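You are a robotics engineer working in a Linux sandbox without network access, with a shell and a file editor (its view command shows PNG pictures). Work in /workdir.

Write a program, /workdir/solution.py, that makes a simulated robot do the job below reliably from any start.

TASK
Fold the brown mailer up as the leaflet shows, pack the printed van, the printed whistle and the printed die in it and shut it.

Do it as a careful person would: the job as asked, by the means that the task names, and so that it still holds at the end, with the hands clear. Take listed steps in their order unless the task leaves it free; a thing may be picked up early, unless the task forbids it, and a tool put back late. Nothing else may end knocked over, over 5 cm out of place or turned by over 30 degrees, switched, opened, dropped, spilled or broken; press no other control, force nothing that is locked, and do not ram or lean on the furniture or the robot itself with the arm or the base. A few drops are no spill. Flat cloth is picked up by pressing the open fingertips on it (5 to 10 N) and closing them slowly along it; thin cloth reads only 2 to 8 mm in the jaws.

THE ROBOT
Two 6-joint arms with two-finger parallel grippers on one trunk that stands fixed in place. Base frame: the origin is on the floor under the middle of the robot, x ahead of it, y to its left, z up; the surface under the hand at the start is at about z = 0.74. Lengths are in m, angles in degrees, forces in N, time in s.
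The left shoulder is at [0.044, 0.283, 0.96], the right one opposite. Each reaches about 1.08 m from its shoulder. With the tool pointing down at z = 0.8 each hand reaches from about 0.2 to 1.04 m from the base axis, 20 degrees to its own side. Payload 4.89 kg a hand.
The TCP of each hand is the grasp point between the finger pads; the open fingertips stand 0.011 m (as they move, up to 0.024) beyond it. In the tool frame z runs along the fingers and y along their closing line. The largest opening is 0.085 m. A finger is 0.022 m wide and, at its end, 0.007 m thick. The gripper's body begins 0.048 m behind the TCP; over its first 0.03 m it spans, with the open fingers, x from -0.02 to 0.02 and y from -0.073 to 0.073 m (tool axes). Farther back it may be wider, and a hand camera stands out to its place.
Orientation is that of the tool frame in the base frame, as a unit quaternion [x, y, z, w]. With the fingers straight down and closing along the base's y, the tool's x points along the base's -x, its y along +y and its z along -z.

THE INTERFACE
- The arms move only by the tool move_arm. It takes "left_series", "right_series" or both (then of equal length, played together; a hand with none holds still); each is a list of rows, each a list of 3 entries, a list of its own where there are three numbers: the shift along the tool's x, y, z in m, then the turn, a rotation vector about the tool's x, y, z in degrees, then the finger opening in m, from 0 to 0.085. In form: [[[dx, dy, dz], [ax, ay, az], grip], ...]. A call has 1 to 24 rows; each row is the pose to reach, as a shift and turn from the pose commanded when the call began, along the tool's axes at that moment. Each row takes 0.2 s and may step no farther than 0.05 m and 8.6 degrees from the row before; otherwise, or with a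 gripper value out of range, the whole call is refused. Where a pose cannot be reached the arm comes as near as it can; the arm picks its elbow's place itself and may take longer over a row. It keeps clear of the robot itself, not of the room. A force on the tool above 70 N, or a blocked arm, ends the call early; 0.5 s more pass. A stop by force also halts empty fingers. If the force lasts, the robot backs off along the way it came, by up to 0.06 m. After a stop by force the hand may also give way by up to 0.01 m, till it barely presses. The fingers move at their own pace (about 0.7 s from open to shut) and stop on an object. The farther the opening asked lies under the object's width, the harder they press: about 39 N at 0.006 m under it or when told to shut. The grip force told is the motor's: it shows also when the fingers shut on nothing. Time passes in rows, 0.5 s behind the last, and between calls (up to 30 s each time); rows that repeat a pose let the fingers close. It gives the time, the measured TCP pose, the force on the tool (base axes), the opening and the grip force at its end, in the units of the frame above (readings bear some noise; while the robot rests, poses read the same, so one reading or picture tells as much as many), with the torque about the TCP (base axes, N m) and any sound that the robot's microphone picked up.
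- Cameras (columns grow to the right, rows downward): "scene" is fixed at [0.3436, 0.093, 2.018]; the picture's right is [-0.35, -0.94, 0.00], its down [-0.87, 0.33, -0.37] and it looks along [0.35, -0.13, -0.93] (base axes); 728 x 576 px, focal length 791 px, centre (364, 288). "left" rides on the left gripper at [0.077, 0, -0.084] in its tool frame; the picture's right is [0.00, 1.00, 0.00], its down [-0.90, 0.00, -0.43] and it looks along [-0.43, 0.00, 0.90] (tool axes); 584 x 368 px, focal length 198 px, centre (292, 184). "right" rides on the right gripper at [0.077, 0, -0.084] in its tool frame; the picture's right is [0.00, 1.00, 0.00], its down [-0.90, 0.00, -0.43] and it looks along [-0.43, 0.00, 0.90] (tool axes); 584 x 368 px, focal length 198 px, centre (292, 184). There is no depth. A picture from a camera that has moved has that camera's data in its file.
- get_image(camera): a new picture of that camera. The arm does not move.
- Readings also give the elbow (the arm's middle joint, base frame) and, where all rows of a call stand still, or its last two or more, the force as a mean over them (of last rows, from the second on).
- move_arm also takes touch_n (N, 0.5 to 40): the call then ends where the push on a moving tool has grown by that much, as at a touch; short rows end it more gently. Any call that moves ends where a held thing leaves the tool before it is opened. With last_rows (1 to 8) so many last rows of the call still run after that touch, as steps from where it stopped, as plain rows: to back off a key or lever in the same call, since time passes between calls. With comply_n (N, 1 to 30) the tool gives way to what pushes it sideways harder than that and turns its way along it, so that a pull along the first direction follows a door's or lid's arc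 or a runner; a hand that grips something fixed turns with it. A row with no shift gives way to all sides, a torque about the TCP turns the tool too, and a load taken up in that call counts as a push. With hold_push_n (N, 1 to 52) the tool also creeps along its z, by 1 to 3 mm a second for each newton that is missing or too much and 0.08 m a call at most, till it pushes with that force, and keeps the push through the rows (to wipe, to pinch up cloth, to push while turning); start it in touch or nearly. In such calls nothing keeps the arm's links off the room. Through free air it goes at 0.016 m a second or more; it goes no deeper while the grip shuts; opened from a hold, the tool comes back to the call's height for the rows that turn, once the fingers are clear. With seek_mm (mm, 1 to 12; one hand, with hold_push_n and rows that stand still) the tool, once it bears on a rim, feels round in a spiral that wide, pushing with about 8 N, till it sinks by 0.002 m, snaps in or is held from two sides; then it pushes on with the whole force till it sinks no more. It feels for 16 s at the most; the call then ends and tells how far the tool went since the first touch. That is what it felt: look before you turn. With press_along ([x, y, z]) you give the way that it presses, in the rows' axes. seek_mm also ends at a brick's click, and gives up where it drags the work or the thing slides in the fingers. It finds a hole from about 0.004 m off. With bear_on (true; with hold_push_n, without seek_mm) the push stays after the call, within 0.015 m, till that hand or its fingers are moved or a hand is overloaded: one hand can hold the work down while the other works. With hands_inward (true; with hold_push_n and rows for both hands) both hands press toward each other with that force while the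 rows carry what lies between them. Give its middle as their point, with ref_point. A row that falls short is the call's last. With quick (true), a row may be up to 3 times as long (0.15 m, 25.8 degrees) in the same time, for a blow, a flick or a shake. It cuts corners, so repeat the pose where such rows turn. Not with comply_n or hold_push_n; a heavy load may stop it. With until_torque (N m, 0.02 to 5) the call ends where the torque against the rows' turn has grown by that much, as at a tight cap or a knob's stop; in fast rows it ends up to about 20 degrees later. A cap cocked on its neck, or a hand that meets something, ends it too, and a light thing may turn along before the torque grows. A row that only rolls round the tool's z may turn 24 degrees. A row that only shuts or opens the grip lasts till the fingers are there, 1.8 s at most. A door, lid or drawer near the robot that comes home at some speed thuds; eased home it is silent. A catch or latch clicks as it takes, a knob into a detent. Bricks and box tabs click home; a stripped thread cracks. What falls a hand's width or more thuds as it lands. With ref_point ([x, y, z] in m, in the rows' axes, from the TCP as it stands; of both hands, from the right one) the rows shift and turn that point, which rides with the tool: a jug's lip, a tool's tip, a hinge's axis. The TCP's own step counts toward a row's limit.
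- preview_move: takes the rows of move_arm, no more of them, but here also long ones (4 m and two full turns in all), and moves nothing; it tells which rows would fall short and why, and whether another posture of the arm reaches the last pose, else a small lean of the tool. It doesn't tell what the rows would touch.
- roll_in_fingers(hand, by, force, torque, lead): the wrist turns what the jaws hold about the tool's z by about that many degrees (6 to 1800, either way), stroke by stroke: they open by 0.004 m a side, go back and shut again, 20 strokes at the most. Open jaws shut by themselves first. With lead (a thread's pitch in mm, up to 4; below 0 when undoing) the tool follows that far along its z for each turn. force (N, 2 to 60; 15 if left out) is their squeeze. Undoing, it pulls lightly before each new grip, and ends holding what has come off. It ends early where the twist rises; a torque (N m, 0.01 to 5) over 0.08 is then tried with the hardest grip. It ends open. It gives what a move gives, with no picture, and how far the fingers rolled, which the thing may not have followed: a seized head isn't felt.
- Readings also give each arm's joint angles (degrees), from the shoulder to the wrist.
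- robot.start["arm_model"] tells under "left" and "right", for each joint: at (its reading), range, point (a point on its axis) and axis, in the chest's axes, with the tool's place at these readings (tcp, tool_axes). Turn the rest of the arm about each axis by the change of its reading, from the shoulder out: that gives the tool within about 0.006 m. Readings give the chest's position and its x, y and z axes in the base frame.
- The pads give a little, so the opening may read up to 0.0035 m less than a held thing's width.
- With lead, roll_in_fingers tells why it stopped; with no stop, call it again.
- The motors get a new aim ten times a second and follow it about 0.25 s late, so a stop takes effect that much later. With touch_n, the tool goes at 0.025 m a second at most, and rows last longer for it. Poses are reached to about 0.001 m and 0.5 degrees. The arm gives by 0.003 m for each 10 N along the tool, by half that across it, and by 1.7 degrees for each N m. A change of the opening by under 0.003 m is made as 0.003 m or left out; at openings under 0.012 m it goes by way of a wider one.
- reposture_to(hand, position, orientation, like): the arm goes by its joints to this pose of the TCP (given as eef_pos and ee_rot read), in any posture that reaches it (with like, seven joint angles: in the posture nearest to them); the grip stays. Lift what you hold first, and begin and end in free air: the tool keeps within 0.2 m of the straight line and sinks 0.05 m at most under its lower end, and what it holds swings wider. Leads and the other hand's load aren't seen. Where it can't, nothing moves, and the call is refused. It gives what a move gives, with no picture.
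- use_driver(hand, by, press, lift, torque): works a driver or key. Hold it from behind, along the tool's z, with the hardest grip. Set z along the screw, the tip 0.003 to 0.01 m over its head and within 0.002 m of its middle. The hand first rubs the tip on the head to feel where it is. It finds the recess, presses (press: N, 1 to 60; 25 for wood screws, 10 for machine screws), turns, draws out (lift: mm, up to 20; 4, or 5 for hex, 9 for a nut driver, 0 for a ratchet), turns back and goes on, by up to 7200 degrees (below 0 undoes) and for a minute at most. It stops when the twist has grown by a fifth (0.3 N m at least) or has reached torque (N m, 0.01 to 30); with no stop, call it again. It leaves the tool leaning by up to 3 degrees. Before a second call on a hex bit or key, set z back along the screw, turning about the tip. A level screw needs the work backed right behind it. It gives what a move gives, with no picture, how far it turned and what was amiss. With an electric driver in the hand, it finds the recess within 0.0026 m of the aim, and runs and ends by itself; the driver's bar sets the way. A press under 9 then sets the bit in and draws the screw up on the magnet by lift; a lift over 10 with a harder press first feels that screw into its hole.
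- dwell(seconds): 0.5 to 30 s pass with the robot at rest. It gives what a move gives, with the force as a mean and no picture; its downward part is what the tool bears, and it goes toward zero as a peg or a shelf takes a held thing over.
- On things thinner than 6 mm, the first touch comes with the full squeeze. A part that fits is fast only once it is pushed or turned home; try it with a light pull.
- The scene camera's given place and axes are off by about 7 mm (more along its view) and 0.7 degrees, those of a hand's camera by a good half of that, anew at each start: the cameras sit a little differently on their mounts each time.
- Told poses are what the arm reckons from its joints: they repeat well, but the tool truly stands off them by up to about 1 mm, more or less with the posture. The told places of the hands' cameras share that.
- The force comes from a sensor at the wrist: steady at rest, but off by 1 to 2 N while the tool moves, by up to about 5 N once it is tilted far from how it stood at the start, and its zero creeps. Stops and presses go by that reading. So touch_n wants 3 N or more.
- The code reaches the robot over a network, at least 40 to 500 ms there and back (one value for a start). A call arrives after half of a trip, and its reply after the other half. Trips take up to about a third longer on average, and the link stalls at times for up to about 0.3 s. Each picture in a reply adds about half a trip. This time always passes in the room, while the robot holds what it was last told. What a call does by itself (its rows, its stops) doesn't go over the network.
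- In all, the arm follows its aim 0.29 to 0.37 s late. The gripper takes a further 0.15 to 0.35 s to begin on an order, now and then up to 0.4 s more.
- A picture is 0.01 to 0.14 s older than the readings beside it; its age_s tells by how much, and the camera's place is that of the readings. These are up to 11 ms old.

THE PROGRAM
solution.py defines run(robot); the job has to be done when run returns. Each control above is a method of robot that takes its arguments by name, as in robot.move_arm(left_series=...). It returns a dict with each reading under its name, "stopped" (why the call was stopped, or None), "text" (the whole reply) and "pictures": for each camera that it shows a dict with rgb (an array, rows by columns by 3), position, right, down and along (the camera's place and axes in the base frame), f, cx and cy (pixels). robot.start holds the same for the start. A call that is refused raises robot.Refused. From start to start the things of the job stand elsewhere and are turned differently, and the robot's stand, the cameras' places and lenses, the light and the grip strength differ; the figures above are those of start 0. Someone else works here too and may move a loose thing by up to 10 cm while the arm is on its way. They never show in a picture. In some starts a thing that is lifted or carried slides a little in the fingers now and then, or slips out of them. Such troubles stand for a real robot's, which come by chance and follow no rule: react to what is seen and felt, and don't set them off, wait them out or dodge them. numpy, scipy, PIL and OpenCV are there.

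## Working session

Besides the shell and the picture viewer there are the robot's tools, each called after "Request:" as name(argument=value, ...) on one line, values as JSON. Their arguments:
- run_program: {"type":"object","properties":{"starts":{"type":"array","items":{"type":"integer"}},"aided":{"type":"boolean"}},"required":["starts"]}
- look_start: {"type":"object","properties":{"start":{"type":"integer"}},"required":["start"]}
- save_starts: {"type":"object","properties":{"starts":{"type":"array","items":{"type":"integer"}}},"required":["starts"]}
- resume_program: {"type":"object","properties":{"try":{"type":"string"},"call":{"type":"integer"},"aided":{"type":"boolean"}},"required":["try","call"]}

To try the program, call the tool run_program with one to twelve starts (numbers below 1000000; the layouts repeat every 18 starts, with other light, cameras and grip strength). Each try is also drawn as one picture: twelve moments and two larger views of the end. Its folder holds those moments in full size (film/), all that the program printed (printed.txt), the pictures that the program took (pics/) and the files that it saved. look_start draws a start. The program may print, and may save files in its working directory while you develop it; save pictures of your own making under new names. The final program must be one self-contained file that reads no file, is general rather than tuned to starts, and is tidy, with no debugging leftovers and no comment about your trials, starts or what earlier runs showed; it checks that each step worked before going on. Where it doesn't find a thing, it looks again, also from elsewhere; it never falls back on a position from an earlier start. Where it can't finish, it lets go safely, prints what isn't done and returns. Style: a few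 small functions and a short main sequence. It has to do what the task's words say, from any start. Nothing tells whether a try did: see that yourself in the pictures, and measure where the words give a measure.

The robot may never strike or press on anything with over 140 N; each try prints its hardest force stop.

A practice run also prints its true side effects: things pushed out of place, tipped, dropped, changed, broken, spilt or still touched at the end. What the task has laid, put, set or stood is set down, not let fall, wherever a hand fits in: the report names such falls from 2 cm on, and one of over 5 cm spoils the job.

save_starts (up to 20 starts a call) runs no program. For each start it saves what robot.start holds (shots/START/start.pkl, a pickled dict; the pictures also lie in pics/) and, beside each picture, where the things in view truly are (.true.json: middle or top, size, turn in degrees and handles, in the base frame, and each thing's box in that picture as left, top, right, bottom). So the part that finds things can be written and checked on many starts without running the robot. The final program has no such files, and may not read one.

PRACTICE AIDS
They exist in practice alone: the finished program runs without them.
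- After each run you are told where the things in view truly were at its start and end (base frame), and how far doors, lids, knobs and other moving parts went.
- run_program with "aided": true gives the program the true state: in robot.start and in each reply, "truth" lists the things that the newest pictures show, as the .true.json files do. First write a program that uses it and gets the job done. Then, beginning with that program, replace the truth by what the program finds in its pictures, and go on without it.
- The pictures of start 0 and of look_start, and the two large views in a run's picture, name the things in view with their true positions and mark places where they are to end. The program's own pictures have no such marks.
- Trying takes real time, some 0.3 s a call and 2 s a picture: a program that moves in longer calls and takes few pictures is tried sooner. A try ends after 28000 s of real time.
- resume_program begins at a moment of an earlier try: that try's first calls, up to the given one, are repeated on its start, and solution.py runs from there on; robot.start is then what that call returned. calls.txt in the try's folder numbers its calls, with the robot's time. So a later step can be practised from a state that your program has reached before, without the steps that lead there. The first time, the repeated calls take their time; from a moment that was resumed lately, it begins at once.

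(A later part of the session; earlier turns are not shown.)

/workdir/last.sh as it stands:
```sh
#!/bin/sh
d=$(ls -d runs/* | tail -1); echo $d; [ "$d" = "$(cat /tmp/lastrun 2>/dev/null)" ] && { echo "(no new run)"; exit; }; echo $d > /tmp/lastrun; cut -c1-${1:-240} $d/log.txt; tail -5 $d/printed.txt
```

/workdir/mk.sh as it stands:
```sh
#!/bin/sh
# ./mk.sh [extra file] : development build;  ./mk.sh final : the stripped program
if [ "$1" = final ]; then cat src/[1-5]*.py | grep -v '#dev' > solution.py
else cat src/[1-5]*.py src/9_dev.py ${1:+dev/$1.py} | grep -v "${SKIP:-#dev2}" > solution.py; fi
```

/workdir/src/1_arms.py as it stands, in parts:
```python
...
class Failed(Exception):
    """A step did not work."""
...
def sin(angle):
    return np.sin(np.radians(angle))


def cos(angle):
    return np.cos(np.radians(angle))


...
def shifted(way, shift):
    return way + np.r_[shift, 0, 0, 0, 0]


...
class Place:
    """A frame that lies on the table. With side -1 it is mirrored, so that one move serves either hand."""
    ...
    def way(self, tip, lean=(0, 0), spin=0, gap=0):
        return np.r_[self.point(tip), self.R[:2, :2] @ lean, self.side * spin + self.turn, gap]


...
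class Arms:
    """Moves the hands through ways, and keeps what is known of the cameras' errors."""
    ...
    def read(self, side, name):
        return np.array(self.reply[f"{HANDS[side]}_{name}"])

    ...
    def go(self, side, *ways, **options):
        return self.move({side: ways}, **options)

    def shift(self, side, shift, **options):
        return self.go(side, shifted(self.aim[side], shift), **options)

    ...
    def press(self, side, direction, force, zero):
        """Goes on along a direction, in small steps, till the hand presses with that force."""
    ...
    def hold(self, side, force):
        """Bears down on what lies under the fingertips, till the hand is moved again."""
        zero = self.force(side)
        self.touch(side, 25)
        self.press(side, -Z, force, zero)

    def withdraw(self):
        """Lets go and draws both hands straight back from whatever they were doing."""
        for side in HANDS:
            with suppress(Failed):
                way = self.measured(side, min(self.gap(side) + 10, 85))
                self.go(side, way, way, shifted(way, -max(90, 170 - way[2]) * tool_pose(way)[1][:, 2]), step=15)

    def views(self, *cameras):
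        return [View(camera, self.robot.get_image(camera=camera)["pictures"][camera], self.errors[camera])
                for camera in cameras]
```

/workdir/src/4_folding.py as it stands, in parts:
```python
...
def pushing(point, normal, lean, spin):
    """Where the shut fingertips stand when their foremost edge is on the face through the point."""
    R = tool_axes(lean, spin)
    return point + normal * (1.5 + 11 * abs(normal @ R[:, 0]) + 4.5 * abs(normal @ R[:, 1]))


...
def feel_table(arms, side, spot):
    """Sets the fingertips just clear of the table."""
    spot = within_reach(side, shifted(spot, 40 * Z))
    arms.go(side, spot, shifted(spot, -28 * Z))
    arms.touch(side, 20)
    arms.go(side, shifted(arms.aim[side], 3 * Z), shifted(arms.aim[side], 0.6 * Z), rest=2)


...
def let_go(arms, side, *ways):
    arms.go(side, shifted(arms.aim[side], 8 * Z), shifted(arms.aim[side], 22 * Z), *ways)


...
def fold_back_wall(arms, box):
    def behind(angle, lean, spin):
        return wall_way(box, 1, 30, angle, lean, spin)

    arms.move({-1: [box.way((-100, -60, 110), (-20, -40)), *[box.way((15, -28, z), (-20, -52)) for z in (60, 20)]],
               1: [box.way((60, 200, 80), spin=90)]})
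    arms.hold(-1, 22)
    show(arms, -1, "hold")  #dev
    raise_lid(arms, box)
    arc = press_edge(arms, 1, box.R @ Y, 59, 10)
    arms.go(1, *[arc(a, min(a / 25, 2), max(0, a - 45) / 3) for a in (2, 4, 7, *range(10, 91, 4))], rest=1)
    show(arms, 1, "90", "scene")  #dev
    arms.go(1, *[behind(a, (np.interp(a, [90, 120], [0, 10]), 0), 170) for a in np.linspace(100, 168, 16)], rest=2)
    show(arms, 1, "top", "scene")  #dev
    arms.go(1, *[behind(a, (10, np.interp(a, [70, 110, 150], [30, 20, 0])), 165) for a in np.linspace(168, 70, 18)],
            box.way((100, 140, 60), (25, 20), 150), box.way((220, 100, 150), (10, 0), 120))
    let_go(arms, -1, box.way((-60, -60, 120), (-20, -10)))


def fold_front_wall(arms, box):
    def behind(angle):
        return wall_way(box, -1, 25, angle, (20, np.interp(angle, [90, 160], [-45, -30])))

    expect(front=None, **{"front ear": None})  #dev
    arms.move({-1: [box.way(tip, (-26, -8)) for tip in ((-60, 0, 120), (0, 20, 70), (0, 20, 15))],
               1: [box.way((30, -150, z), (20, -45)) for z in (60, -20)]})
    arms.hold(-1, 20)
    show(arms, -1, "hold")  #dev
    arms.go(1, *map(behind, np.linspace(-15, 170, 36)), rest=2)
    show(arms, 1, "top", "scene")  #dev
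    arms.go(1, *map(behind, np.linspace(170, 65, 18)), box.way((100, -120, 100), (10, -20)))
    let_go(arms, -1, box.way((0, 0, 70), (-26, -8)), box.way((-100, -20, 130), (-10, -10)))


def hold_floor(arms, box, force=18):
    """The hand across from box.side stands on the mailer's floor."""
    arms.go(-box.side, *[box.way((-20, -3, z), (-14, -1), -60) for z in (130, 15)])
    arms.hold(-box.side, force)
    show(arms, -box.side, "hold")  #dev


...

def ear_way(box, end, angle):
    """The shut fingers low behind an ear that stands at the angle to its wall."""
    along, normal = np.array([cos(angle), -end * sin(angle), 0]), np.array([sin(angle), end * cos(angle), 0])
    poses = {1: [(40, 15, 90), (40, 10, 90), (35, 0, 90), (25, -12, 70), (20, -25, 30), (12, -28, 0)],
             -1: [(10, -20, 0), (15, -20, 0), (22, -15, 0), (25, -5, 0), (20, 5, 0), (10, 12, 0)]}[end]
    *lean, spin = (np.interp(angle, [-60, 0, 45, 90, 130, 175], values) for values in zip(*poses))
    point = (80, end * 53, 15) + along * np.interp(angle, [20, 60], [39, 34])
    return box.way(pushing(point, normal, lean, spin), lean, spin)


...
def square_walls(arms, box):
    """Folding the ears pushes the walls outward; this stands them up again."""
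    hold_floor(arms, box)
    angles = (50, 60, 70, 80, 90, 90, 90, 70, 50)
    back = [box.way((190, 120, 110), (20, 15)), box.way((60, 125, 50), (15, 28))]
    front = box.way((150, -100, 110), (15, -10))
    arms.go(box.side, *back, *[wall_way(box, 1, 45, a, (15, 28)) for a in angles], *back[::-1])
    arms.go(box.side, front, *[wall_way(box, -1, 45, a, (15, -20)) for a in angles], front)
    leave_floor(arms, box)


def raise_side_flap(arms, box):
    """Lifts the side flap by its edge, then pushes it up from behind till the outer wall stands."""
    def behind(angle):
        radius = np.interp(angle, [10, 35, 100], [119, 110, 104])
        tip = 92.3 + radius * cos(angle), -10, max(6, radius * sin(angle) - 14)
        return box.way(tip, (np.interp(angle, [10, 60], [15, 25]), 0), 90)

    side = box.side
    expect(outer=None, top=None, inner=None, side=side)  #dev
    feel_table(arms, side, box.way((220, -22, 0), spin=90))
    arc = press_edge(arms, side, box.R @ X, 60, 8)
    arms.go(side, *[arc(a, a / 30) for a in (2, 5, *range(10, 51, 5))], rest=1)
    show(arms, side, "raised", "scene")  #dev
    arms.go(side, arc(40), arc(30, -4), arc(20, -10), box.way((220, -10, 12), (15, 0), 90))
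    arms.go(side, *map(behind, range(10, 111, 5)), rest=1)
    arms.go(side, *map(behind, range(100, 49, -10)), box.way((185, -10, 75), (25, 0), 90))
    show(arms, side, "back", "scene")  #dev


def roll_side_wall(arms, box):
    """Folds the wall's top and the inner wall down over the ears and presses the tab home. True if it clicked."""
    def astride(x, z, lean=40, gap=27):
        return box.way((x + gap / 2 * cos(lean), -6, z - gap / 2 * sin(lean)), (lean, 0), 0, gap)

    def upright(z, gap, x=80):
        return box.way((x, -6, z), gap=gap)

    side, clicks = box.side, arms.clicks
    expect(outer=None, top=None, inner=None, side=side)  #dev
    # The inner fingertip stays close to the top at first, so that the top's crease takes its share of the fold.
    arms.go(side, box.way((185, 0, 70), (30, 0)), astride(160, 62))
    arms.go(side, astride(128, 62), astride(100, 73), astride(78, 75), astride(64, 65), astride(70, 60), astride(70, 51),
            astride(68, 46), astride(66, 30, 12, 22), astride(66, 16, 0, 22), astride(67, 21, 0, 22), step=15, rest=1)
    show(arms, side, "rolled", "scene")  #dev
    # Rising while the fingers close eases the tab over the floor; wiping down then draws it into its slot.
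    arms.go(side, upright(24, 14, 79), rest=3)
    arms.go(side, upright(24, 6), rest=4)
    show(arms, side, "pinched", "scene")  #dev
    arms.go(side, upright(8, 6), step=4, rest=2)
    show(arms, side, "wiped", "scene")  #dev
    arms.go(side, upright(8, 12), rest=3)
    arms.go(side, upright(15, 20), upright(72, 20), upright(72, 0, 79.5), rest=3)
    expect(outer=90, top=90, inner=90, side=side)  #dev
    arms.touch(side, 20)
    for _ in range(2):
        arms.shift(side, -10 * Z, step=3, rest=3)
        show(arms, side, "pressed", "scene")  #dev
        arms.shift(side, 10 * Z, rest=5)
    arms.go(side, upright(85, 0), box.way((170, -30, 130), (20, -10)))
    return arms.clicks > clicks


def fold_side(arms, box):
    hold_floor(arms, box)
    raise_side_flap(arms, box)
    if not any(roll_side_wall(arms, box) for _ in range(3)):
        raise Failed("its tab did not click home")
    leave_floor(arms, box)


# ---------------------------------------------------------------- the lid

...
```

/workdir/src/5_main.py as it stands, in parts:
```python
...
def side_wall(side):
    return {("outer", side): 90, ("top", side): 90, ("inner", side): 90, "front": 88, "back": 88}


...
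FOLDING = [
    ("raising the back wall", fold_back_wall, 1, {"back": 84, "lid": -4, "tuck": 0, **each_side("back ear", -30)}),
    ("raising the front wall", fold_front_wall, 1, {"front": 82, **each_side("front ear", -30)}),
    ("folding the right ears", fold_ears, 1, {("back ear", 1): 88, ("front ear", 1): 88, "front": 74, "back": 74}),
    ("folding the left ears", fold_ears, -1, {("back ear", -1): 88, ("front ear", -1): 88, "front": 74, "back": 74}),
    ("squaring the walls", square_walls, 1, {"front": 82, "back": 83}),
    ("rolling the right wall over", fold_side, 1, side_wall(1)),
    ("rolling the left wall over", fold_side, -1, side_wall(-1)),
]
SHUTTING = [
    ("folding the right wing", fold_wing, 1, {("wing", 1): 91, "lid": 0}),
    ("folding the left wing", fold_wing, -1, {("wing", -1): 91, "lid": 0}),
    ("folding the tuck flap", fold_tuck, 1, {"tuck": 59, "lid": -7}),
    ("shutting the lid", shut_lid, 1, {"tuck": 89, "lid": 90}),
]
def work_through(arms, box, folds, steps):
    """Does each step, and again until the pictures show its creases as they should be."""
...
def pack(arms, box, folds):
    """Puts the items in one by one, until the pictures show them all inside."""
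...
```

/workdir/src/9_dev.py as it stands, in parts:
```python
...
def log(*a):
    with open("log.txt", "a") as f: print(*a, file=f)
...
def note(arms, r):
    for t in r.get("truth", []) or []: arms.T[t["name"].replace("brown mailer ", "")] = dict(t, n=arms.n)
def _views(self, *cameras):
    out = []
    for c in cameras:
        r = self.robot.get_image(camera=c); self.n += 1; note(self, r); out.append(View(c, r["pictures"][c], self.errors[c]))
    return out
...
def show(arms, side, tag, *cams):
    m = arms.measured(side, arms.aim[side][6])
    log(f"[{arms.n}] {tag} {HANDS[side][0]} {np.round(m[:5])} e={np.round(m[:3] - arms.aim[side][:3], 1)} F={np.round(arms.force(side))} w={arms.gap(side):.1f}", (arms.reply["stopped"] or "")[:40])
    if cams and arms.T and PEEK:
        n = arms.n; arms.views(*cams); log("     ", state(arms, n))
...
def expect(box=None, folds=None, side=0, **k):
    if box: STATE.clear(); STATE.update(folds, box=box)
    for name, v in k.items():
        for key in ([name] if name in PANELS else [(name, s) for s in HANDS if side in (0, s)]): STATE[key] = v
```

```bash
cd /workdir && grep -n "errors" runs/048_start1*/log.txt | cut -c1-300; python - <<'EOF'
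import re
s=open('src/4_folding.py').read()
a=s.index("def roll_side_wall"); b=s.index("# ---------------------------------------------------------------- the lid")
s=s[:a]+'''def roll_side_wall(arms, box):
    """One hand stands the wall up and folds its top; the other leaves the floor and sweeps the inner wall down."""
    def astride(x, z, gap):
        return box.way((x + gap / 2 * cos(50), -6, z - gap / 2 * sin(50)), (50, 0), 0, gap)

    def on_inner_wall(angle):
        along, normal = -X * cos(angle) - Z * sin(angle), Z * cos(angle) - X * sin(angle)
        return box.way(pushing((76.8, -3, 61.5) + 42 * along, normal, (-20, 0), -90), (-20, 0), -90)

    side, clicks = box.side, arms.clicks
    expect(outer=None, top=None, inner=None, side=side)  #dev
    arms.go(side, box.way((185, 0, 70), (30, 0)), astride(160, 62, 32), rest=2)
    zero = arms.force(side)
    arms.go(side, astride(128, 62, 32), astride(100, 73, 32), astride(78, 75, 32), astride(67, 66, 32), astride(70, 58, 27),
            astride(72, 55, 22), step=15, rest=1)
    show(arms, side, "over", "scene")  #dev
    let_go(arms, -side, box.way((-15, -3, 75), (-20, 0), -90), on_inner_wall(-10))
    inner_zero = arms.force(-side)
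    arms.go(-side, *map(on_inner_wall, range(0, 101, 10)), step=10, rest=2)
    show(arms, side, "rolled", "scene")  #dev
    for force in (30, 30, 36, 42):
        arms.press(-side, box.R @ X, force / 4, inner_zero)
        rest = arms.aim[side]
        arms.press(side, -Z, force, zero)
        show(arms, side, "pressed", "scene"); show(arms, -side, "pressed")  #dev
        home, clicks = arms.clicks > clicks, clicks
        arms.go(side, rest, step=4, rest=3)
    arms.go(-side, on_inner_wall(50), on_inner_wall(10), box.way((-150, -60, 170), (-10, -10)))
    arms.go(side, astride(78, 70, 32), astride(110, 90, 32), box.way((170, -30, 130), (20, -10)))
    return arms.clicks > clicks


def fold_side(arms, box):
    hold_floor(arms, box)
    raise_side_flap(arms, box)
    roll_side_wall(arms, box)


'''+s[b:]
s=s.replace("np.linspace(100, 168, 16)","np.linspace(100, 180, 18)").replace("np.linspace(168, 70, 18)","np.linspace(180, 70, 18)")
s=s.replace("np.linspace(-15, 170, 36)","np.linspace(-15, 186, 38)").replace("np.linspace(170, 65, 18)","np.linspace(186, 65, 18)")
open('src/4_folding.py','w').write(s)
s=open('src/9_dev.py').read()
s=s.replace('''self.n += 1; note(self, r); out''','''self.n += 1; note(self, r); ("heard" in r["text"]) and log("    heard in picture", self.n); out''')
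open('src/9_dev.py','w').write(s)
EOF
cat > dev/res.py <<'EOF'
"""res.py RUN CALL FIRST_STEP [LAST_STEP]: writes dev/g2.py, which goes on from that call of that run with that step"""
import sys, glob, re
run, call, first = sys.argv[1], int(sys.argv[2]), int(sys.argv[3]); last = int(sys.argv[4]) if len(sys.argv) > 4 else 99
L = open(glob.glob(f"/workdir/runs/{run}*/log.txt")[0]).read().split("\n")
errors = [l for l in L if l.startswith("   errors")][0][10:]
seen = [m for m in (re.match(r"\[(\d+)\] t=\S+ SEEN \[\s*(\S+)\s+(\S+?)\s*\] (\S+)", l) for l in L) if m and int(m[1]) <= call][-1]
open("/workdir/dev/g2.py", "w").write(f'''
def run(robot):
    arms = Arms(robot); arms.errors = {{k: np.array(v) for k, v in {errors}.items()}}
    box = Place({seen[2]}, {seen[3]}, {seen[4]}); folds = {{}}; steps = FOLDING + [None] + SHUTTING
    for s in steps[:{first}]: folds.update(s[3] if s else {{}})
    try:
        for s in steps[{first}:{last} + 1]:
            if s: box, folds = work_through(arms, box, folds, [s])
            else: box = pack(arms, box, folds)
        log("DONE")
    except Failed as trouble:
        log("FAILED", arms.n, trouble); arms.views("scene", "left", "right"); arms.withdraw()
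''')
EOF
python dev/res.py 048_start108 99 0 6; ./mk.sh g2; cat dev/g2.py
```

```text
runs/048_start108/log.txt:38:   errors {'scene': [-0.41, 0.75, 12.98, -0.15, -0.09, -0.2], 'left': [1.21, 3.65, -0.57, -0.16, -0.0, 0.06], 'right': [7.76, -1.28, 2.41, 0.13, 0.06, 0.25]}
runs/048_start110/log.txt:37:   errors {'scene': [-1.93, 3.12, 9.52, -0.06, -0.64, -0.45], 'left': [2.8, -1.35, 4.78, -0.0, 0.16, 0.11], 'right': [-6.06, 2.01, 0.75, 0.05, 0.48, -0.32]}
runs/048_start117/log.txt:62:   errors {'scene': [-2.23, 2.87, 6.13, -0.47, -0.66, 0.11], 'left': [-2.21, 4.22, 1.86, -0.17, -0.28, 0.33], 'right': [-2.22, 0.54, -0.27, 0.19, -0.08, 0.05]}

def run(robot):
    arms = Arms(robot); arms.errors = {k: np.array(v) for k, v in {'scene': [-0.41, 0.75, 12.98, -0.15, -0.09, -0.2], 'left': [1.21, 3.65, -0.57, -0.16, -0.0, 0.06], 'right': [7.76, -1.28, 2.41, 0.13, 0.06, 0.25]}.items()}
    box = Place(14.7, 643.8, 0.3); folds = {}; steps = FOLDING + [None] + SHUTTING
    for s in steps[:0]: folds.update(s[3] if s else {})
    try:
        for s in steps[0:6 + 1]:
            if s: box, folds = work_through(arms, box, folds, [s])
            else: box = pack(arms, box, folds)
        log("DONE")
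    except Failed as trouble:
        log("FAILED", arms.n, trouble); arms.views("scene", "left", "right"); arms.withdraw()
```

Request:
resume_program(try="048_start108", call=99, aided=true)

```text
start 108: the program ran to its end; ended at 765 s after 307 calls; force stops 0; side effects: none; picture: runs/052_start108/film.png
truly, at the start (base frame, m): brown mailer middle [0.727, 0.006, 0.741], turned -66.0 degrees; printed van middle [0.736, -0.26, 0.75], turned 167.0 degrees; brown mailer inside top [0.73, 0.007, 0.743], turned -66.0 degrees; printed whistle middle [0.915, -0.212, 0.748], turned -3.0 degrees; printed die middle [1.008, 0.144, 0.75], turned -16.0 degrees; nozzle middle [0.775, 0.335, 0.761], turned -90.0 degrees; nozzle holder middle [0.771, 0.335, 0.749], turned -90.0 degrees; brown mailer left inner wall middle [0.656, 0.167, 0.741], turned to -0.0 degrees (shut 90.0, open 0.0); silicone sock middle [0.715, 0.47, 0.757], turned 0.0 degrees; brown mailer right inner wall middle [0.797, -0.156, 0.741], turned to -0.0 degrees (shut 90.0, open 0.0); brown mailer right front ear middle [0.695, -0.12, 0.741], turned to -0.0 degrees (shut 90.0, open 0.0); brown mailer left wall top middle [0.668, 0.138, 0.741], turned to -0.0 degrees (shut 90.0, open 0.0); brown mailer right wall top middle [0.785, -0.127, 0.741], turned to -0.0 degrees (shut 90.0, open 0.0); brown mailer left back ear middle [0.758, 0.131, 0.741], turned to 0.0 degrees (shut 90.0, open 0.0); brown mailer left outer wall middle [0.681, 0.109, 0.741], turned to -0.0 degrees (shut 90.0, open 0.0); brown mailer right outer wall middle [0.772, -0.097, 0.741], turned to -0.0 degrees (shut 90.0, open 0.0)
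truly, at the end (base frame, m): brown mailer middle [0.651, -0.031, 0.741], turned -91.0 degrees; printed van middle [0.732, -0.344, 0.75], turned 172.0 degrees; brown mailer inside top [0.655, -0.031, 0.743], turned -91.0 degrees; printed whistle middle [0.915, -0.212, 0.748], turned -3.0 degrees; printed die middle [1.008, 0.144, 0.75], turned -16.0 degrees; brown mailer left lid wing middle [0.714, 0.061, 0.849], turned to 0.0 degrees (shut 90.0, open 0.0); brown mailer right lid wing middle [0.71, -0.126, 0.849], turned to 0.0 degrees (shut 90.0, open 0.0); brown mailer left wall top middle [0.654, 0.087, 0.79], turned to 57.2 degrees (shut 90.0, open 0.0); brown mailer left inner wall middle [0.653, 0.058, 0.8], turned to 58.5 degrees (shut 90.0, open 0.0); brown mailer right wall top middle [0.65, -0.111, 0.799], turned to 93.0 degrees (shut 90.0, open 0.0); brown mailer left front ear middle [0.624, 0.05, 0.769], turned to 88.6 degrees (shut 90.0, open 0.0); brown mailer tuck flap middle [0.724, -0.033, 0.923], turned to -0.5 degrees (shut 90.0, open 0.0); brown mailer left outer wall middle [0.653, 0.07, 0.764], turned to 51.6 degrees (shut 90.0, open 0.0); brown mailer right outer wall middle [0.65, -0.115, 0.771], turned to 89.5 degrees (shut 90.0, open 0.0); brown mailer right inner wall middle [0.65, -0.108, 0.771], turned to 86.3 degrees (shut 90.0, open 0.0); brown mailer left back ear middle [0.683, 0.049, 0.77], turned to 88.4 degrees (shut 90.0, open 0.0)
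truly, parts that move: brown mailer left inner wall turns from 90 (shut) to 0 (open) degrees: -0 at the start, -0 to 102.3 on the way, 58.5 at the end; brown mailer right inner wall turns from 90 (shut) to 0 (open) degrees: -0 at the start, -0 to 109.9 on the way, 86.3 at the end; brown mailer right front ear turns from 90 (shut) to 0 (open) degrees: -0 at the start, -77.3 to 168.6 on the way, 89.4 at the end; brown mailer left wall top turns from 90 (shut) to 0 (open) degrees: -0 at the start, -0 to 98.2 on the way, 57.2 at the end; brown mailer right wall top turns from 90 (shut) to 0 (open) degrees: -0 at the start, -0 to 95.3 on the way, 93 at the end; brown mailer left back ear turns from 90 (shut) to 0 (open) degrees: 0 at the start, -40.6 to 166.3 on the way, 88.4 at the end; brown mailer left outer wall turns from 90 (shut) to 0 (open) degrees: -0 at the start, -0 to 90.5 on the way, 51.6 at the end; brown mailer right outer wall turns from 90 (shut) to 0 (open) degrees: -0 at the start, -0.1 to 90.5 on the way, 89.5 at the end
Trouble in rolling the left wall over: the left hand found nothing to press on
Trouble in rolling the left wall over: the left hand found nothing to press on
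```

```bash
cd /workdir && ./last.sh 200
```

```text
runs/052_start108
== raising the back wall
[6] hold l [ 30. 616.  12. -20. -53.] e=[-0.4 -0.3 10. ] F=[-0.  1. 22.] w=0.0 
[13] raised r [ 44. 892.  88.   0. -11.] e=[0.4 3.1 2.4] F=[-0.  8.  3.] w=0.0 
      bw=3 lwt=1? l=28 tf=9 | 15 645 0 tilt 0
[16] up r [ 44. 690. 105.  -0.  -0.] e=[-0.7  0.7 -0.1] F=[-0.  1.  0.] w=0.0 
      bw=6 lwt=1? l=121 tf=3 | 15 644 0 tilt 0
[18] root r [ 44. 770.  -0.  -0.   0.] e=[-0.1  0.3  0. ] F=[-0.  1.  0.] w=0.0 
      bw=2 lwt=1? l=109 tf=1 | 15 644 0 tilt 0
[25] 90 r [ 44. 704.  44.  -0.  -0.] e=[-0.7  1.9  2. ] F=[-0.  4.  3.] w=0.0 
      bw=96 lwt=1? l=58 tf=1 | 16 644 0 tilt 0
[27] top r [ 44. 656.  18.  11.  -0.] e=[-0.3  5.6 14.2] F=[ 0.  8. 25.] w=0.0 
      bw=162 lwt=1? l=-33 rbe=-79 tf=-1 | 16 644 0 tilt 0
   fits [np.float64(0.81), np.float64(0.61), np.float64(0.51)]
[35] t=235.5 SEEN [ 15.1 643.7] 0.1 m=1.00 b=87 l=-2 t=0 rbe=-40 lbe=-42
     true bw=162? l=-33? rbe=-40 tf=-1? | 16 644 0 tilt 0
== raising the front wall
[40] hold l [ 15. 665.   5. -27.  -8.] e=[ 0.2 -0.   8.8] F=[-1. -4. 19.] w=0.0 
[42] top r [ 40. 635.  18.  21. -30.] e=[-0.1 -3.  12.2] F=[  3. -11.  26.] w=0.0 
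      bw=86 fw=161 lbe=-40 lfe=-78 l=-3 rbe=-40 rfe=-77 tf=-1? | 16 646 1 tilt 0
   fits [np.float64(0.9), np.float64(0.7), np.float64(0.69)]
[49] t=266.4 SEEN [ 15.2 645. ] 0.6 m=1.00 b=86 l=-3 t=-0 rbe=-40 lbe=-41 f=90 rfe=-39 lfe=-39
     true bw=86? fw=161? lbe=-40 lfe=-39 l=-3? rbe=-40? rfe=-39 tf=-1? | 16 645 1 tilt 0
== folding the right ears
[54] hold l [ -4. 642.   5. -14.  -1.] e=[ 0.2 -0.   7.3] F=[ 1. -1. 15.] w=0.0 
[58] top r [ 63. 682.  16.  13. -28.] e=[ 0.2 -0.4  0.7] F=[-1. -0. -0.] w=0.0 
      bw=80 fw=88 lbe=-40 lfe=-39 l=-3 rbe=168 rfe=-39 tf=-1? | 16 645 1 tilt 0
[64] top r [ 65. 609.  16.  11.  12.] e=[ 1.4 -1.   1.1] F=[0. 0. 0.] w=0.0 
      bw=80 fw=77 lbe=-40 lfe=-39 l=-3 rbe=91 rfe=169 tf=-1? | 16 645 1 tilt 0
   fits [np.float64(0.88), np.float64(0.88), np.float64(0.83)]
[72] t=325.4 SEEN [ 15.3 644.7] 0.6 m=1.00 b=81 l=-4 t=-0 rbe=95 lbe=-42 f=79 rfe=88 lfe=-40
     true bw=80? fw=77? lbe=-40? lfe=-39 l=-3? rbe=91 rfe=93 tf=-1? | 16 644 1 tilt 0
== folding the left ears
[77] hold r [ 36. 641.   4.  14.  -1.] e=[-0.1  0.   6.6] F=[ 1. -3. 16.] w=0.0 
[81] top l [-32. 681.  15. -12. -28.] e=[ 0.6 -0.6  0.3] F=[1. 0. 1.] w=0.0 
      bw=71 fw=77 lbe=166 lfe=-39 l=-2 rbe=91 rfe=93 tf=-1? | 16 644 2 tilt 0
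[87] top l [-33. 608.  16. -11.  11.] e=[-0.  -0.1  0.8] F=[-1.  1.  1.] w=0.0 
      bw=72 fw=65 lbe=90 lfe=172 l=-2 rbe=91 rfe=93 tf=-1? | 18 649 -2 tilt 0
   fits [np.float64(0.85), np.float64(0.82), np.float64(0.82)]
[95] t=382.7 SEEN [ 17.9 648.2] -2.2 m=1.00 b=73 l=-4 t=-0 rbe=95 lbe=93 f=72 rfe=88 lfe=88
     true bw=72? fw=65? lbe=90? lfe=96 l=-2? rbe=91 rfe=93 tf=-1? | 18 648 -2 tilt 0
== squaring the walls
[100] hold l [ -2. 646.   5. -14.  -1.] e=[ 0.2 -0.1  8.2] F=[-1. -4. 18.] w=0.0 
   fits [np.float64(0.88), np.float64(0.88), np.float64(0.88)]
[108] t=414.7 SEEN [ 18.  648.6] -2.3 m=1.00 b=80 l=-5 t=-1 rbe=95 lbe=93 f=90 rfe=88 lfe=88
     true bw=72? fw=65? lbe=90 lfe=96 l=-2? rbe=91? rfe=93 tf=-1? | 18 648 -2 tilt 0
== rolling the right wall over
[113] hold l [ -2. 647.   5. -14.  -0.] e=[0.1 0.1 8. ] F=[-0. -4. 18.] w=0.0 
[121] raised r [209. 619.  46.  -0.   0.] e=[0.9 0.5 1. ] F=[5. 1. 3.] w=0.0 
      bw=79 fw=88 lbe=90 lfe=96 l=-4 rbe=91 rfe=93 riw=41 rwt=14 tf=-1? | 18 649 -2 tilt 0
[125] back r [202. 631.  75.  25.  -1.] e=[-0.5 -0.  -0. ] F=[ 0.  0. -0.] w=0.0 
      bw=79 fw=88 lbe=90 lfe=96 l=-4 rbe=91 rfe=93 riw=20 row=44 rwt=4 tf=-1? | 18 649 -2 tilt 0
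[128] over r [ 96. 640.  51.  50.  -2.] e=[-1.2  0.5  4.2] F=[-0. -1.  8.] w=23.1 
      bw=79 fw=88 lbe=90 lfe=96 l=-4? rbe=91 rfe=93 riw=35 row=88 rwt=73 tf=-1? | 18 649 -2 tilt 0
   resumed after stopped in row 8 (right hand): the held thing left the tool;
[132] rolled r [100. 641.  48.  49.  -2.] e=[3.8 0.9 0.4] F=[10.  1. -0.] w=22.8 
      bw=80 fw=88 lbe=90 lfe=96 l=-4 rbe=90 rfe=89 riw=105 row=90 rwt=71 tf=-1? | 24 650 -3 tilt 0
[136] pressed r [100. 640.  45.  50.  -2.] e=[ 3.9  0.7 11.2] F=[ 9. -5. 29.] w=27.2 
      bw=81 fw=88 lbe=90 lfe=96 l=-4 rbe=90 rfe=90 riw=106 row=90 rwt=74 tf=-1? | 24 650 -3 tilt 0
[137] pressed l [ 89. 644.  19. -20.   1.] e=[-0.8  1.   0.8] F=[-5.  2.  2.] w=0.0 
   resumed after stopped in row 7 (right hand): the held thing left the tool;
    144 ['heard: click']
[147] pressed r [ 99. 641.  43.  51.  -3.] e=[ 3.4  0.8 12.2] F=[10. -4. 29.] w=27.5 
      bw=88 fw=89 lbe=90 lfe=96 l=-5 rbe=89 rfe=89 riw=85 row=90 rwt=95 tf=-1? | 23 650 -2 tilt 1
[148] pressed l [ 88. 643.  16. -20.   1.] e=[-1.7  0.1 -2.8] F=[-7.  2. -0.] w=0.0 
   resumed after stopped in row 8 (right hand): the held thing left the tool;
[155] pressed r [ 99. 641.  43.  51.  -2.] e=[ 2.5  1.3 14.2] F=[ 8. -8. 35.] w=26.9 
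      bw=88 fw=89 lbe=90 lfe=96 l=-6 rbe=89 rfe=89 riw=86 row=90 rwt=95 tf=-1? | 22 651 -2 tilt 0
[156] pressed l [ 87. 643.  18. -19.   1.] e=[-2.6  0.4 -0.6] F=[-6.  2.  0.] w=0.0 
   resumed after stopped in row 8 (right hand): the held thing left the tool;
[166] pressed r [100. 641.  42.  51.  -2.] e=[ 4.1  1.  16.7] F=[10. -8. 41.] w=29.2 
      bw=89 fw=89 lbe=90 lfe=96 l=-8 rbe=90 rfe=90 riw=85 row=90 rwt=95 tf=-1? | 24 650 -2 tilt 0
[167] pressed l [ 89. 643.  18. -19.   1.] e=[-3.1  0.3 -0.6] F=[-8.  2.  0.] w=0.0 
   fits [np.float64(0.84), np.float64(0.74), np.float64(0.69)]
[174] t=531.8 SEEN [ 20.  647.6] -1.7 m=1.00 b=89 l=-7 t=-1 rbe=82 lbe=93 f=91 rfe=97 lfe=88 ro=99 rt=95 ri=92
     true bw=89? fw=89? lbe=90 lfe=96 l=-8? rbe=89 rfe=89 riw=86 row=90 rwt=93 tf=-1 | 20 647 -2 tilt 0
== rolling the left wall over
[179] hold r [ 39. 644.   4.  14.  -2.] e=[-0.  -0.1  8.3] F=[ 2. -4. 18.] w=0.0 
[187] raised l [-171.  631.   46.    0.    0.] e=[-1.6 -0.   0.9] F=[-3. -1.  1.] w=0.0 
      bw=89 fw=89 lbe=90 lfe=96 liw=42 lwt=15 l=-7 rbe=89? rfe=89? riw=86 row=90 rwt=93 tf=-1? | 21 648 -1 tilt 0
[191] back l [-166.  642.   75.  -25.    0.] e=[-0.6 -0.9  0.2] F=[ 0. -1.  0.] w=0.0 
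      bw=89 fw=89 lbe=90 lfe=96 liw=21 low=44 lwt=1 l=-7 rbe=89? rfe=89? riw=86 row=90 rwt=93 tf=-1? | 20 648 -1 tilt 0
[194] over l [-59. 643.  49. -50.   1.] e=[-0.1 -0.6  2.8] F=[ 0. -1.  6.] w=23.1 
      bw=89 fw=89 lbe=90 lfe=96 liw=34 low=86 lwt=82 l=-7? rbe=89? rfe=89? riw=86 row=90 rwt=93 tf=-1? | 20 648 -1 tilt 0
   resumed after stopped in row 8 (left hand): the held thing left the tool; 
[198] rolled l [-67. 645.  47. -49.   1.] e=[-6.7  1.1  0.1] F=[-16.   2.   0.] w=23.6 
      bw=89 fw=89 lbe=89 lfe=89 liw=62 low=89 lwt=98 l=-8 rbe=89? rfe=89? riw=86 row=90? rwt=93 tf=-1? | 9 650 -1 tilt 0
[202] pressed l [-68. 645.  43. -50.   1.] e=[-7.8  1.4 12. ] F=[-20.  -7.  29.] w=27.2 
      bw=89 fw=89 lbe=89 lfe=89 liw=62 low=89 lwt=98 l=-8 rbe=89? rfe=89? riw=86 row=90? rwt=93 tf=-1? | 9 650 -1 tilt 0
[203] pressed r [-46. 648.  23.  19.  -1.] e=[6.4 1.4 4.7] F=[20.  1.  9.] w=0.0 
   resumed after stopped in row 6 (left hand): the held thing left the tool; 
[209] pressed l [-70. 645.  43. -50.   1.] e=[-9.2  1.6 11.6] F=[-27.  -8.  29.] w=27.5 
      bw=89 fw=89 lbe=90 lfe=90 liw=63 low=89 lwt=97 l=-8 rbe=89? rfe=89? riw=86 row=90? rwt=93 tf=-1? | 8 650 -1 tilt 0
[210] pressed r [-47. 648.  23.  20.  -1.] e=[5.1 1.7 4.8] F=[17.  0. 10.] w=0.0 
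   resumed after stopped in row 6 (left hand): the held thing left the tool; 
[217] pressed l [-70. 646.  43. -50.   1.] e=[-9.1  1.9 15. ] F=[-26.  -6.  35.] w=29.2 
      bw=89 fw=89 lbe=89 lfe=89 liw=68 low=89 lwt=94 l=-8 rbe=89? rfe=89? riw=86 row=90? rwt=93 tf=-1? | 8 650 -1 tilt 0
[218] pressed r [-47. 649.  23.  20.  -1.] e=[4.5 1.9 4.6] F=[16.  1. 10.] w=0.0 
   resumed after stopped in row 7 (left hand): the held thing left the tool; 
[225] pressed l [-69. 645.  42. -50.   1.] e=[-8.5  1.8 17.5] F=[-24. -10.  42.] w=29.9 
      bw=89 fw=89 lbe=89 lfe=89 liw=72 low=89 lwt=91 l=-8 rbe=89? rfe=89? riw=86 row=90? rwt=93 tf=-1? | 8 650 -1 tilt 0
[226] pressed r [-48. 649.  23.  20.  -1.] e=[3.9 1.8 4.7] F=[16.  1.  9.] w=0.0 
   resumed after stopped in row 7 (left hand): the held thing left the tool; 
   resumed after stopped in row 3 (left hand): the held thing left the tool; 
   resumed after stopped in row 3 (left hand): the held thing left the tool; 
   resumed after stopped in row 4 (left hand): the held thing left the tool; 
   resumed after stopped in row 3 (left hand): the held thing left the tool; 
   resumed after stopped in row 3 (left hand): the held thing left the tool; 
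   resumed after stopped in row 4 (left hand): the held thing left the tool; 
   resumed after stopped in row 3 (left hand): the held thing left the tool; 
   resumed after stopped in row 4 (left hand): the held thing left the tool; 
   resumed after stopped in row 3 (left hand): the held thing left the tool; 
   resumed after stopped in row 14 (left hand): the held thing left the tool;
   fits [np.float64(0.85), np.float64(0.89), np.float64(0.65)]
[254] t=665.0 SEEN [ 30.9 648. ] -2.0 m=1.00 b=89 l=-8 t=-1 rbe=84 lbe=88 f=91 rfe=84 lfe=88 ro=99 rt=94 ri=92 lo=50 lt=56 li=60
     true bw=89? fw=89? lbe=88 lfe=89 liw=58 low=52 lwt=57 l=-8? rbe=89? rfe=89? riw=86 row=90 rwt=93 tf=-1 | 30 647 -2 tilt 0
== rolling the left wall over
[259] hold r [ 52. 644.   5.  14.  -2.] e=[-0.1 -0.3  7.8] F=[ 2. -4. 18.] w=0.0 
TROUBLE 272 the left hand found nothing to press on
   fits [np.float64(0.84), np.float64(0.86), np.float64(0.64)]
[278] t=711.0 SEEN [ 30.9 650.5] -1.7 m=1.00 b=90 l=-8 t=-1 rbe=100 lbe=56 f=91 rfe=83 lfe=88 ro=99 rt=97 ri=89 lo=51 lt=60 li=88
     true bw=89? fw=89? lbe=88 lfe=89 liw=58 low=52 lwt=57 l=-8? rbe=89? rfe=89? riw=86 row=90 rwt=93 | 31 650 -2 tilt 0
== rolling the left wall over
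[283] hold r [ 51. 647.   4.  14.  -1.] e=[0.2 0.  8.5] F=[ 2. -5. 20.] w=0.0 
TROUBLE 296 the left hand found nothing to press on
   fits [np.float64(0.86), np.float64(0.88), np.float64(0.66)]
[302] t=756.1 SEEN [ 31.5 652. ] -1.3 m=1.00 b=89 l=-8 t=-1 rbe=83 lbe=57 f=91 rfe=83 lfe=88 ro=99 rt=94 ri=93 lo=51 lt=57 li=96
     true bw=89? fw=89? lbe=88 lfe=89 liw=58 low=52 lwt=57 l=-8? rbe=89? rfe=89? riw=86 row=90 rwt=93 | 31 651 -1 tilt 0
FAILED 302 rolling the left wall over did not work
Trouble in rolling the left wall over: the left hand found nothing to press on
Trouble in rolling the left wall over: the left hand found nothing to press on
```

```bash
cd /workdir && python - <<'EOF'
s=open('src/4_folding.py').read()
a=s.index("def roll_side_wall"); b=s.index("# ---------------------------------------------------------------- the lid")
s=s[:a]+'''def sweep_inner_wall(arms, box):
    """The hand that held the floor sweeps the inner wall down, rising at the end to ease its tab over the floor."""
    def on_wall(angle):
        along, normal = -X * cos(angle) - Z * sin(angle), Z * cos(angle) - X * sin(angle)
        point = (76.8, -12, 61.5) + along * np.interp(angle, [20, 55, 65, 90], [42, 47, 47, 36])
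        return box.way(pushing(point, normal, (-20, 0), -90), (-20, 0), -90)

    let_go(arms, -box.side, box.way((-30, -8, 80), (-16, -1), -30), on_wall(-10))
    zero = arms.force(-box.side)
    arms.go(-box.side, *map(on_wall, (*range(0, 61, 10), *range(65, 96, 5))), rest=2)
    return zero


def fold_side(arms, box):
    """One hand stands the side wall up and folds its top, the other sweeps the inner wall in; a press seats the tab."""
    def astride(x, z, gap):
        return box.way((x + gap / 2 * cos(50), -6, z - gap / 2 * sin(50)), (50, 0), 0, gap)

    side, clicks = box.side, arms.clicks
    hold_floor(arms, box, x=-30, spin=-30)
    if box.folds.get(("outer", side), 0) < 25:
        raise_side_flap(arms, box)
    expect(outer=None, top=None, inner=None, side=side)  #dev
    arms.go(side, box.way((190, -10, 110), (30, 0)), astride(160, 62, 32), rest=2)
    zero = arms.force(side)
    arms.go(side, astride(128, 62, 32), astride(100, 73, 32), astride(78, 75, 32), astride(67, 66, 32), astride(70, 58, 27),
            astride(72, 55, 22), step=15, rest=1)
    show(arms, side, "over", "scene")  #dev
    inner_zero = sweep_inner_wall(arms, box)
    show(arms, side, "rolled", "scene"); show(arms, -side, "rolled")  #dev
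    for force in (30, 33, 37, 42):
        home, eased = arms.clicks > clicks, arms.aim[side]
        arms.press(-side, box.R @ X, 7, inner_zero)
        arms.shift(-side, -3 * Z)
        arms.press(side, -Z, force, zero)
        show(arms, side, "pressed", "scene"); show(arms, -side, "pressed")  #dev
        if home:
            break
        arms.go(side, eased, step=4, rest=2)
    arms.go(side, np.r_[arms.aim[side][:6], 40], astride(70, 72, 40), astride(110, 90, 32), box.way((170, -30, 130), (20, -10)))
    arms.go(-side, *[box.way((x, -12, z), (-20, 0), -90) for x, z in ((40, 30), (10, 110))], box.way((-150, -60, 170), (-10, -10)))
    if arms.clicks == clicks:
        raise Failed("its tab did not click home")


'''+s[b:]
s=s.replace("np.linspace(-15, 186, 38)","np.linspace(-15, 177, 37)").replace("np.linspace(186, 65, 18)","np.linspace(177, 65, 18)")
a=s.index("def hold_floor"); b=s.index("def ear_way")
s=s[:a]+'''def hold_floor(arms, box, force=18, x=-20, spin=-60):
    """The hand across from box.side stands on the mailer's floor."""
    arms.go(-box.side, *[box.way((x, -3, z), (-14, -1), spin) for z in (130, 15)])
    arms.hold(-box.side, force)
    show(arms, -box.side, "hold")  #dev


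def leave_floor(arms, box):
    let_go(arms, -box.side, shifted(arms.aim[-box.side], 105 * Z), box.way((-150, -60, 170), (-10, -10)))


'''+s[b:]
s=s.replace('''    hold_floor(arms, box)
    angles''','''    hold_floor(arms, box, x=-30, spin=-30)
    angles''').replace("angles = (50, 60, 70, 80, 90, 90, 90, 70, 50)","angles = (50, 60, 70, 80, 90, 94, 94, 94, 70, 50)")
open('src/4_folding.py','w').write(s)
EOF
grep -n "Place(" src/*.py | wc -l
```

```text
13
```

```bash
cd /workdir && python - <<'EOF'
s=open('src/4_folding.py').read()
s=s.replace('''    hold_floor(arms, box, x=-30, spin=-30)
    if box.folds.get(("outer", side), 0) < 25:
        raise_side_flap(arms, box)
''','''    hold_floor(arms, box, x=-30, spin=-30)
''')
s=s.replace('''    expect(outer=None, top=None, inner=None, side=side)  #dev
    feel_table(arms, side, box.way((220''','''    hold_floor(arms, box, x=-30, spin=-30)
    expect(outer=None, top=None, inner=None, side=side)  #dev
    feel_table(arms, side, box.way((220''')
s=s.replace('''box.way((185, -10, 75), (25, 0), 90))
    show(arms, side, "back", "scene")  #dev
''','''box.way((185, -10, 75), (25, 0), 90), box.way((190, -40, 150), (15, -10)))
    leave_floor(arms, box)
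''')
s=s.replace("box.way((190, -10, 110), (30, 0)), astride(160, 62, 32)","box.way((200, -10, 110), (30, 0)), astride(165, 62, 32)")
open('src/4_folding.py','w').write(s)
s=open('src/5_main.py').read()
s=s.replace('''    ("rolling the right wall over", fold_side, 1, side_wall(1)),
''','''    ("raising the right wall", raise_side_flap, 1, {("outer", 1): 44, ("inner", 1): 20}),
    ("rolling the right wall over", fold_side, 1, side_wall(1)),
    ("raising the left wall", raise_side_flap, -1, {("outer", -1): 44, ("inner", -1): 20}),
''')
open('src/5_main.py','w').write(s)
EOF
python dev/res.py 052_start108 254 8 8 2>&1 | tail -1; sed -i 's|^errors = .*|errors = ([l for l in L if l.startswith("   errors")] or [l for d in sorted(glob.glob("/workdir/runs/*_" + glob.glob(f"/workdir/runs/{run}*")[0].split("_")[-1])) for l in open(d + "/log.txt").read().split("\\n") if l.startswith("   errors")])[-1][10:]|' dev/res.py; python dev/res.py 052_start108 254 8 8; cat dev/g2.py | head -5; ./mk.sh g2; tail -3 runs/052_start108/calls.txt; grep -n " 66[3-7]\.. s" runs/052_start108/calls.txt
```

```text
IndexError: list index out of range

def run(robot):
    arms = Arms(robot); arms.errors = {k: np.array(v) for k, v in {'scene': [-0.41, 0.75, 12.98, -0.15, -0.09, -0.2], 'left': [1.21, 3.65, -0.57, -0.16, -0.0, 0.06], 'right': [7.76, -1.28, 2.41, 0.13, 0.06, 0.25]}.items()}
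    box = Place(30.9, 648., -2.0); folds = {}; steps = FOLDING + [None] + SHUTTING
    for s in steps[:8]: folds.update(s[3] if s else {})
404 759.6 s get_image
405 762.1 s move_arm
406 764.7 s move_arm
349:349 663.4 s move_arm
350:350 665.0 s move_arm
351:351 665.2 s get_image
352:352 665.5 s get_image
353:353 665.8 s get_image
```

Request:
resume_program(try="052_start108", call=353, aided=true)

```text
start 108: the program ran to its end; ended at 798 s after 77 calls; force stops 1, the hardest at 72 N; side effects: none; picture: runs/053_start108/film.png
truly, at the start (base frame, m): brown mailer middle [0.727, 0.006, 0.741], turned -66.0 degrees; printed van middle [0.736, -0.26, 0.75], turned 167.0 degrees; brown mailer inside top [0.73, 0.007, 0.743], turned -66.0 degrees; printed whistle middle [0.915, -0.212, 0.748], turned -3.0 degrees; printed die middle [1.008, 0.144, 0.75], turned -16.0 degrees; nozzle middle [0.775, 0.335, 0.761], turned -90.0 degrees; nozzle holder middle [0.771, 0.335, 0.749], turned -90.0 degrees; brown mailer left inner wall middle [0.656, 0.167, 0.741], turned to -0.0 degrees (shut 90.0, open 0.0); silicone sock middle [0.715, 0.47, 0.757], turned 0.0 degrees; brown mailer right inner wall middle [0.797, -0.156, 0.741], turned to -0.0 degrees (shut 90.0, open 0.0); brown mailer right front ear middle [0.695, -0.12, 0.741], turned to -0.0 degrees (shut 90.0, open 0.0); brown mailer left wall top middle [0.668, 0.138, 0.741], turned to -0.0 degrees (shut 90.0, open 0.0); brown mailer right wall top middle [0.785, -0.127, 0.741], turned to -0.0 degrees (shut 90.0, open 0.0); brown mailer left back ear middle [0.758, 0.131, 0.741], turned to 0.0 degrees (shut 90.0, open 0.0); brown mailer left outer wall middle [0.681, 0.109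, 0.741], turned to -0.0 degrees (shut 90.0, open 0.0); brown mailer right outer wall middle [0.772, -0.097, 0.741], turned to -0.0 degrees (shut 90.0, open 0.0)
truly, at the end (base frame, m): brown mailer middle [0.653, -0.033, 0.742], turned -95.0 degrees; printed van middle [0.732, -0.344, 0.75], turned 172.0 degrees; brown mailer inside top [0.657, -0.033, 0.743], turned -95.0 degrees; printed whistle middle [0.915, -0.212, 0.748], turned -3.0 degrees; printed die middle [1.008, 0.144, 0.75], turned -16.0 degrees; brown mailer left wall top middle [0.66, 0.047, 0.799], turned to 94.9 degrees (shut 90.0, open 0.0); brown mailer right lid wing middle [0.7, -0.13, 0.85], turned to 0.0 degrees (shut 90.0, open 0.0); brown mailer left lid wing middle [0.717, 0.055, 0.85], turned to 0.0 degrees (shut 90.0, open 0.0); brown mailer right wall top middle [0.646, -0.112, 0.799], turned to 94.7 degrees (shut 90.0, open 0.0); brown mailer left outer wall middle [0.66, 0.051, 0.771], turned to 89.6 degrees (shut 90.0, open 0.0); brown mailer left inner wall middle [0.66, 0.044, 0.771], turned to 85.4 degrees (shut 90.0, open 0.0); brown mailer right outer wall middle [0.645, -0.116, 0.771], turned to 89.5 degrees (shut 90.0, open 0.0); brown mailer right inner wall middle [0.646, -0.109, 0.771], turned to 84.5 degrees (shut 90.0, open 0.0); brown mailer tuck flap middle [0.716, -0.038, 0.924], turned to -0.5 degrees (shut 90.0, open 0.0); brown mailer front wall middle [0.601, -0.028, 0.77], turned to 89.2 degrees (shut 90.0, open 0.0); brown mailer lid middle [0.709, -0.038, 0.849], turned to -5.6 degrees (shut 90.0, open 0.0)
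truly, parts that move: brown mailer left inner wall turns from 90 (shut) to 0 (open) degrees: -0 at the start, -0 to 123.1 on the way, 85.4 at the end; brown mailer right inner wall turns from 90 (shut) to 0 (open) degrees: -0 at the start, -0 to 109.9 on the way, 84.5 at the end; brown mailer right front ear turns from 90 (shut) to 0 (open) degrees: -0 at the start, -77.3 to 168.6 on the way, 89.4 at the end; brown mailer left wall top turns from 90 (shut) to 0 (open) degrees: -0 at the start, -0 to 98.2 on the way, 94.9 at the end; brown mailer right wall top turns from 90 (shut) to 0 (open) degrees: -0 at the start, -0 to 95.3 on the way, 94.7 at the end; brown mailer left back ear turns from 90 (shut) to 0 (open) degrees: 0 at the start, -40.6 to 166.3 on the way, 89.4 at the end; brown mailer left outer wall turns from 90 (shut) to 0 (open) degrees: -0 at the start, -0 to 90.5 on the way, 89.6 at the end; brown mailer right outer wall turns from 90 (shut) to 0 (open) degrees: -0 at the start, -0 to 90.5 on the way, 89.5 at the end
Trouble in rolling the left wall over: stopped in row 3 (right hand): the force on the tool passed its limit at 72 N (the readings are from after the stop); the commanded pose is now the measured one
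```

```bash
cd /workdir && ./last.sh 200
```

```text
runs/053_start108
== rolling the left wall over
[7] hold r [ 62. 646.   5.  12.  -2.] e=[ 0.5  1.6 10.2] F=[-2. -0. 21.] w=0.0 
[9] over l [-47. 644.  49. -50.   2.] e=[ 1.7 -0.5  2.4] F=[ 4. -2.  7.] w=26.9 
      bw=89 fw=89 lbe=88 lfe=88 liw=76 low=71 lwt=43 rbe=89? rfe=89 riw=84 row=90 rwt=95 | 41 648 -3 tilt 0
   resumed after stopped in row 15 (left hand): the held thing left the tool;
TROUBLE 15 stopped in row 3 (right hand): the force on the tool passed its limit at 72 N (the readings are from after the stop); the commanded pose is now the measured one
   fits [np.float64(0.83), np.float64(0.85), np.float64(0.7)]
[21] t=706.6 SEEN [ 41.1 651.8] -2.3 m=1.00 b=90 l=-7 t=-1 rbe=98 lbe=92 f=91 rfe=98 lfe=88 ro=98 ri=83 rt=102 lo=51 li=102 lt=46
     true bw=89? fw=89? lbe=89 lfe=89 liw=68 low=52 lwt=28 rbe=89 rfe=89 riw=84 row=90 rwt=95 | 42 651 -2 tilt 0
== rolling the left wall over
[28] hold r [ 71. 650.   5.  12.  -2.] e=[ 0.7  1.9 10.9] F=[-3. -3. 23.] w=0.0 
[30] over l [-36. 649.  49. -50.   2.] e=[ 1.9 -0.   2.8] F=[ 2. -2.  7.] w=25.7 
      bw=89 fw=90 lbe=88 lfe=88 liw=97 low=74 lwt=24 rbe=89? rfe=89? riw=84 row=89 rwt=95 | 51 653 -4 tilt 0
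   resumed after stopped in row 13 (left hand): the held thing left the tool;
   resumed after stopped in row 4 (left hand): the held thing left the tool; 
   resumed after stopped in row 3 (left hand): the held thing left the tool; 
[39] rolled l [-44. 651.  49. -49.   2.] e=[-5.8  2.   2.3] F=[-19.   6.   5.] w=23.6 
      bw=90 fw=90 lbe=89 lfe=89 liw=123 low=81 l=-6 rbe=89? rfe=89? riw=84 row=89? rwt=95 | 40 658 -2 tilt 3
[40] rolled r [-17. 650.  49.  20.  -2.] e=[10.3  7.1 24.9] F=[34.  1. 52.] w=0.0 
   resumed after stopped in row 1 (left hand): the held thing left the tool; 
   resumed after stopped in row 1 (left hand): the held thing left the tool; 
   resumed after stopped in row 1 (left hand): the held thing left the tool; 
   resumed after stopped in row 1 (left hand): the held thing left the tool; 
   resumed after stopped in row 1 (left hand): the held thing left the tool; 
   resumed after stopped in row 1 (left hand): the held thing left the tool; 
    54 ['heard: click']
[59] pressed l [-39. 650.  39. -51.   2.] e=[-0.5  1.2 13. ] F=[-3. -6. 29.] w=25.7 
      bw=90 fw=90 lbe=90 lfe=90 liw=85 low=90 lwt=96 l=-6 rbe=89? rfe=89? riw=84 row=89? rwt=95 | 41 656 -3 tilt 7
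[60] pressed r [-27. 642.  22.  20.  -1.] e=[ 0.2 -0.6  0.6] F=[-0.  0.  0.] w=0.0 
[70] pressed l [-39. 651.  40. -51.   2.] e=[-1.   1.7 14.3] F=[-3. -4. 32.] w=26.0 
      bw=90 fw=89 lbe=90 lfe=89 liw=85 low=90 lwt=96 l=-6 rbe=89? rfe=89? riw=84 row=89? rwt=95 | 39 656 -3 tilt 5
[71] pressed r [-29. 643.  17.  20.  -1.] e=[ 3.2  0.4 -1.1] F=[5. 3. 0.] w=0.0 
   fits [np.float64(0.86), np.float64(0.86), np.float64(0.65)]
[77] t=796.9 SEEN [ 32.3 653.6] -5.3 m=1.00 b=91 l=-7 t=0 rbe=82 lbe=83 f=91 rfe=98 lfe=83 ro=98 ri=88 rt=99 lo=90 li=107 lt=83
     true bw=90? fw=89 lbe=89 lfe=89 liw=85 low=90 lwt=95 l=-6 rbe=89? rfe=89? riw=84 row=90 rwt=95 | 33 653 -5 tilt 0
DONE
Trouble in rolling the left wall over: stopped in row 3 (right hand): the force on the tool passed its limit at 72 N (the readings are from after the stop); the commanded pose is now the measured one
```

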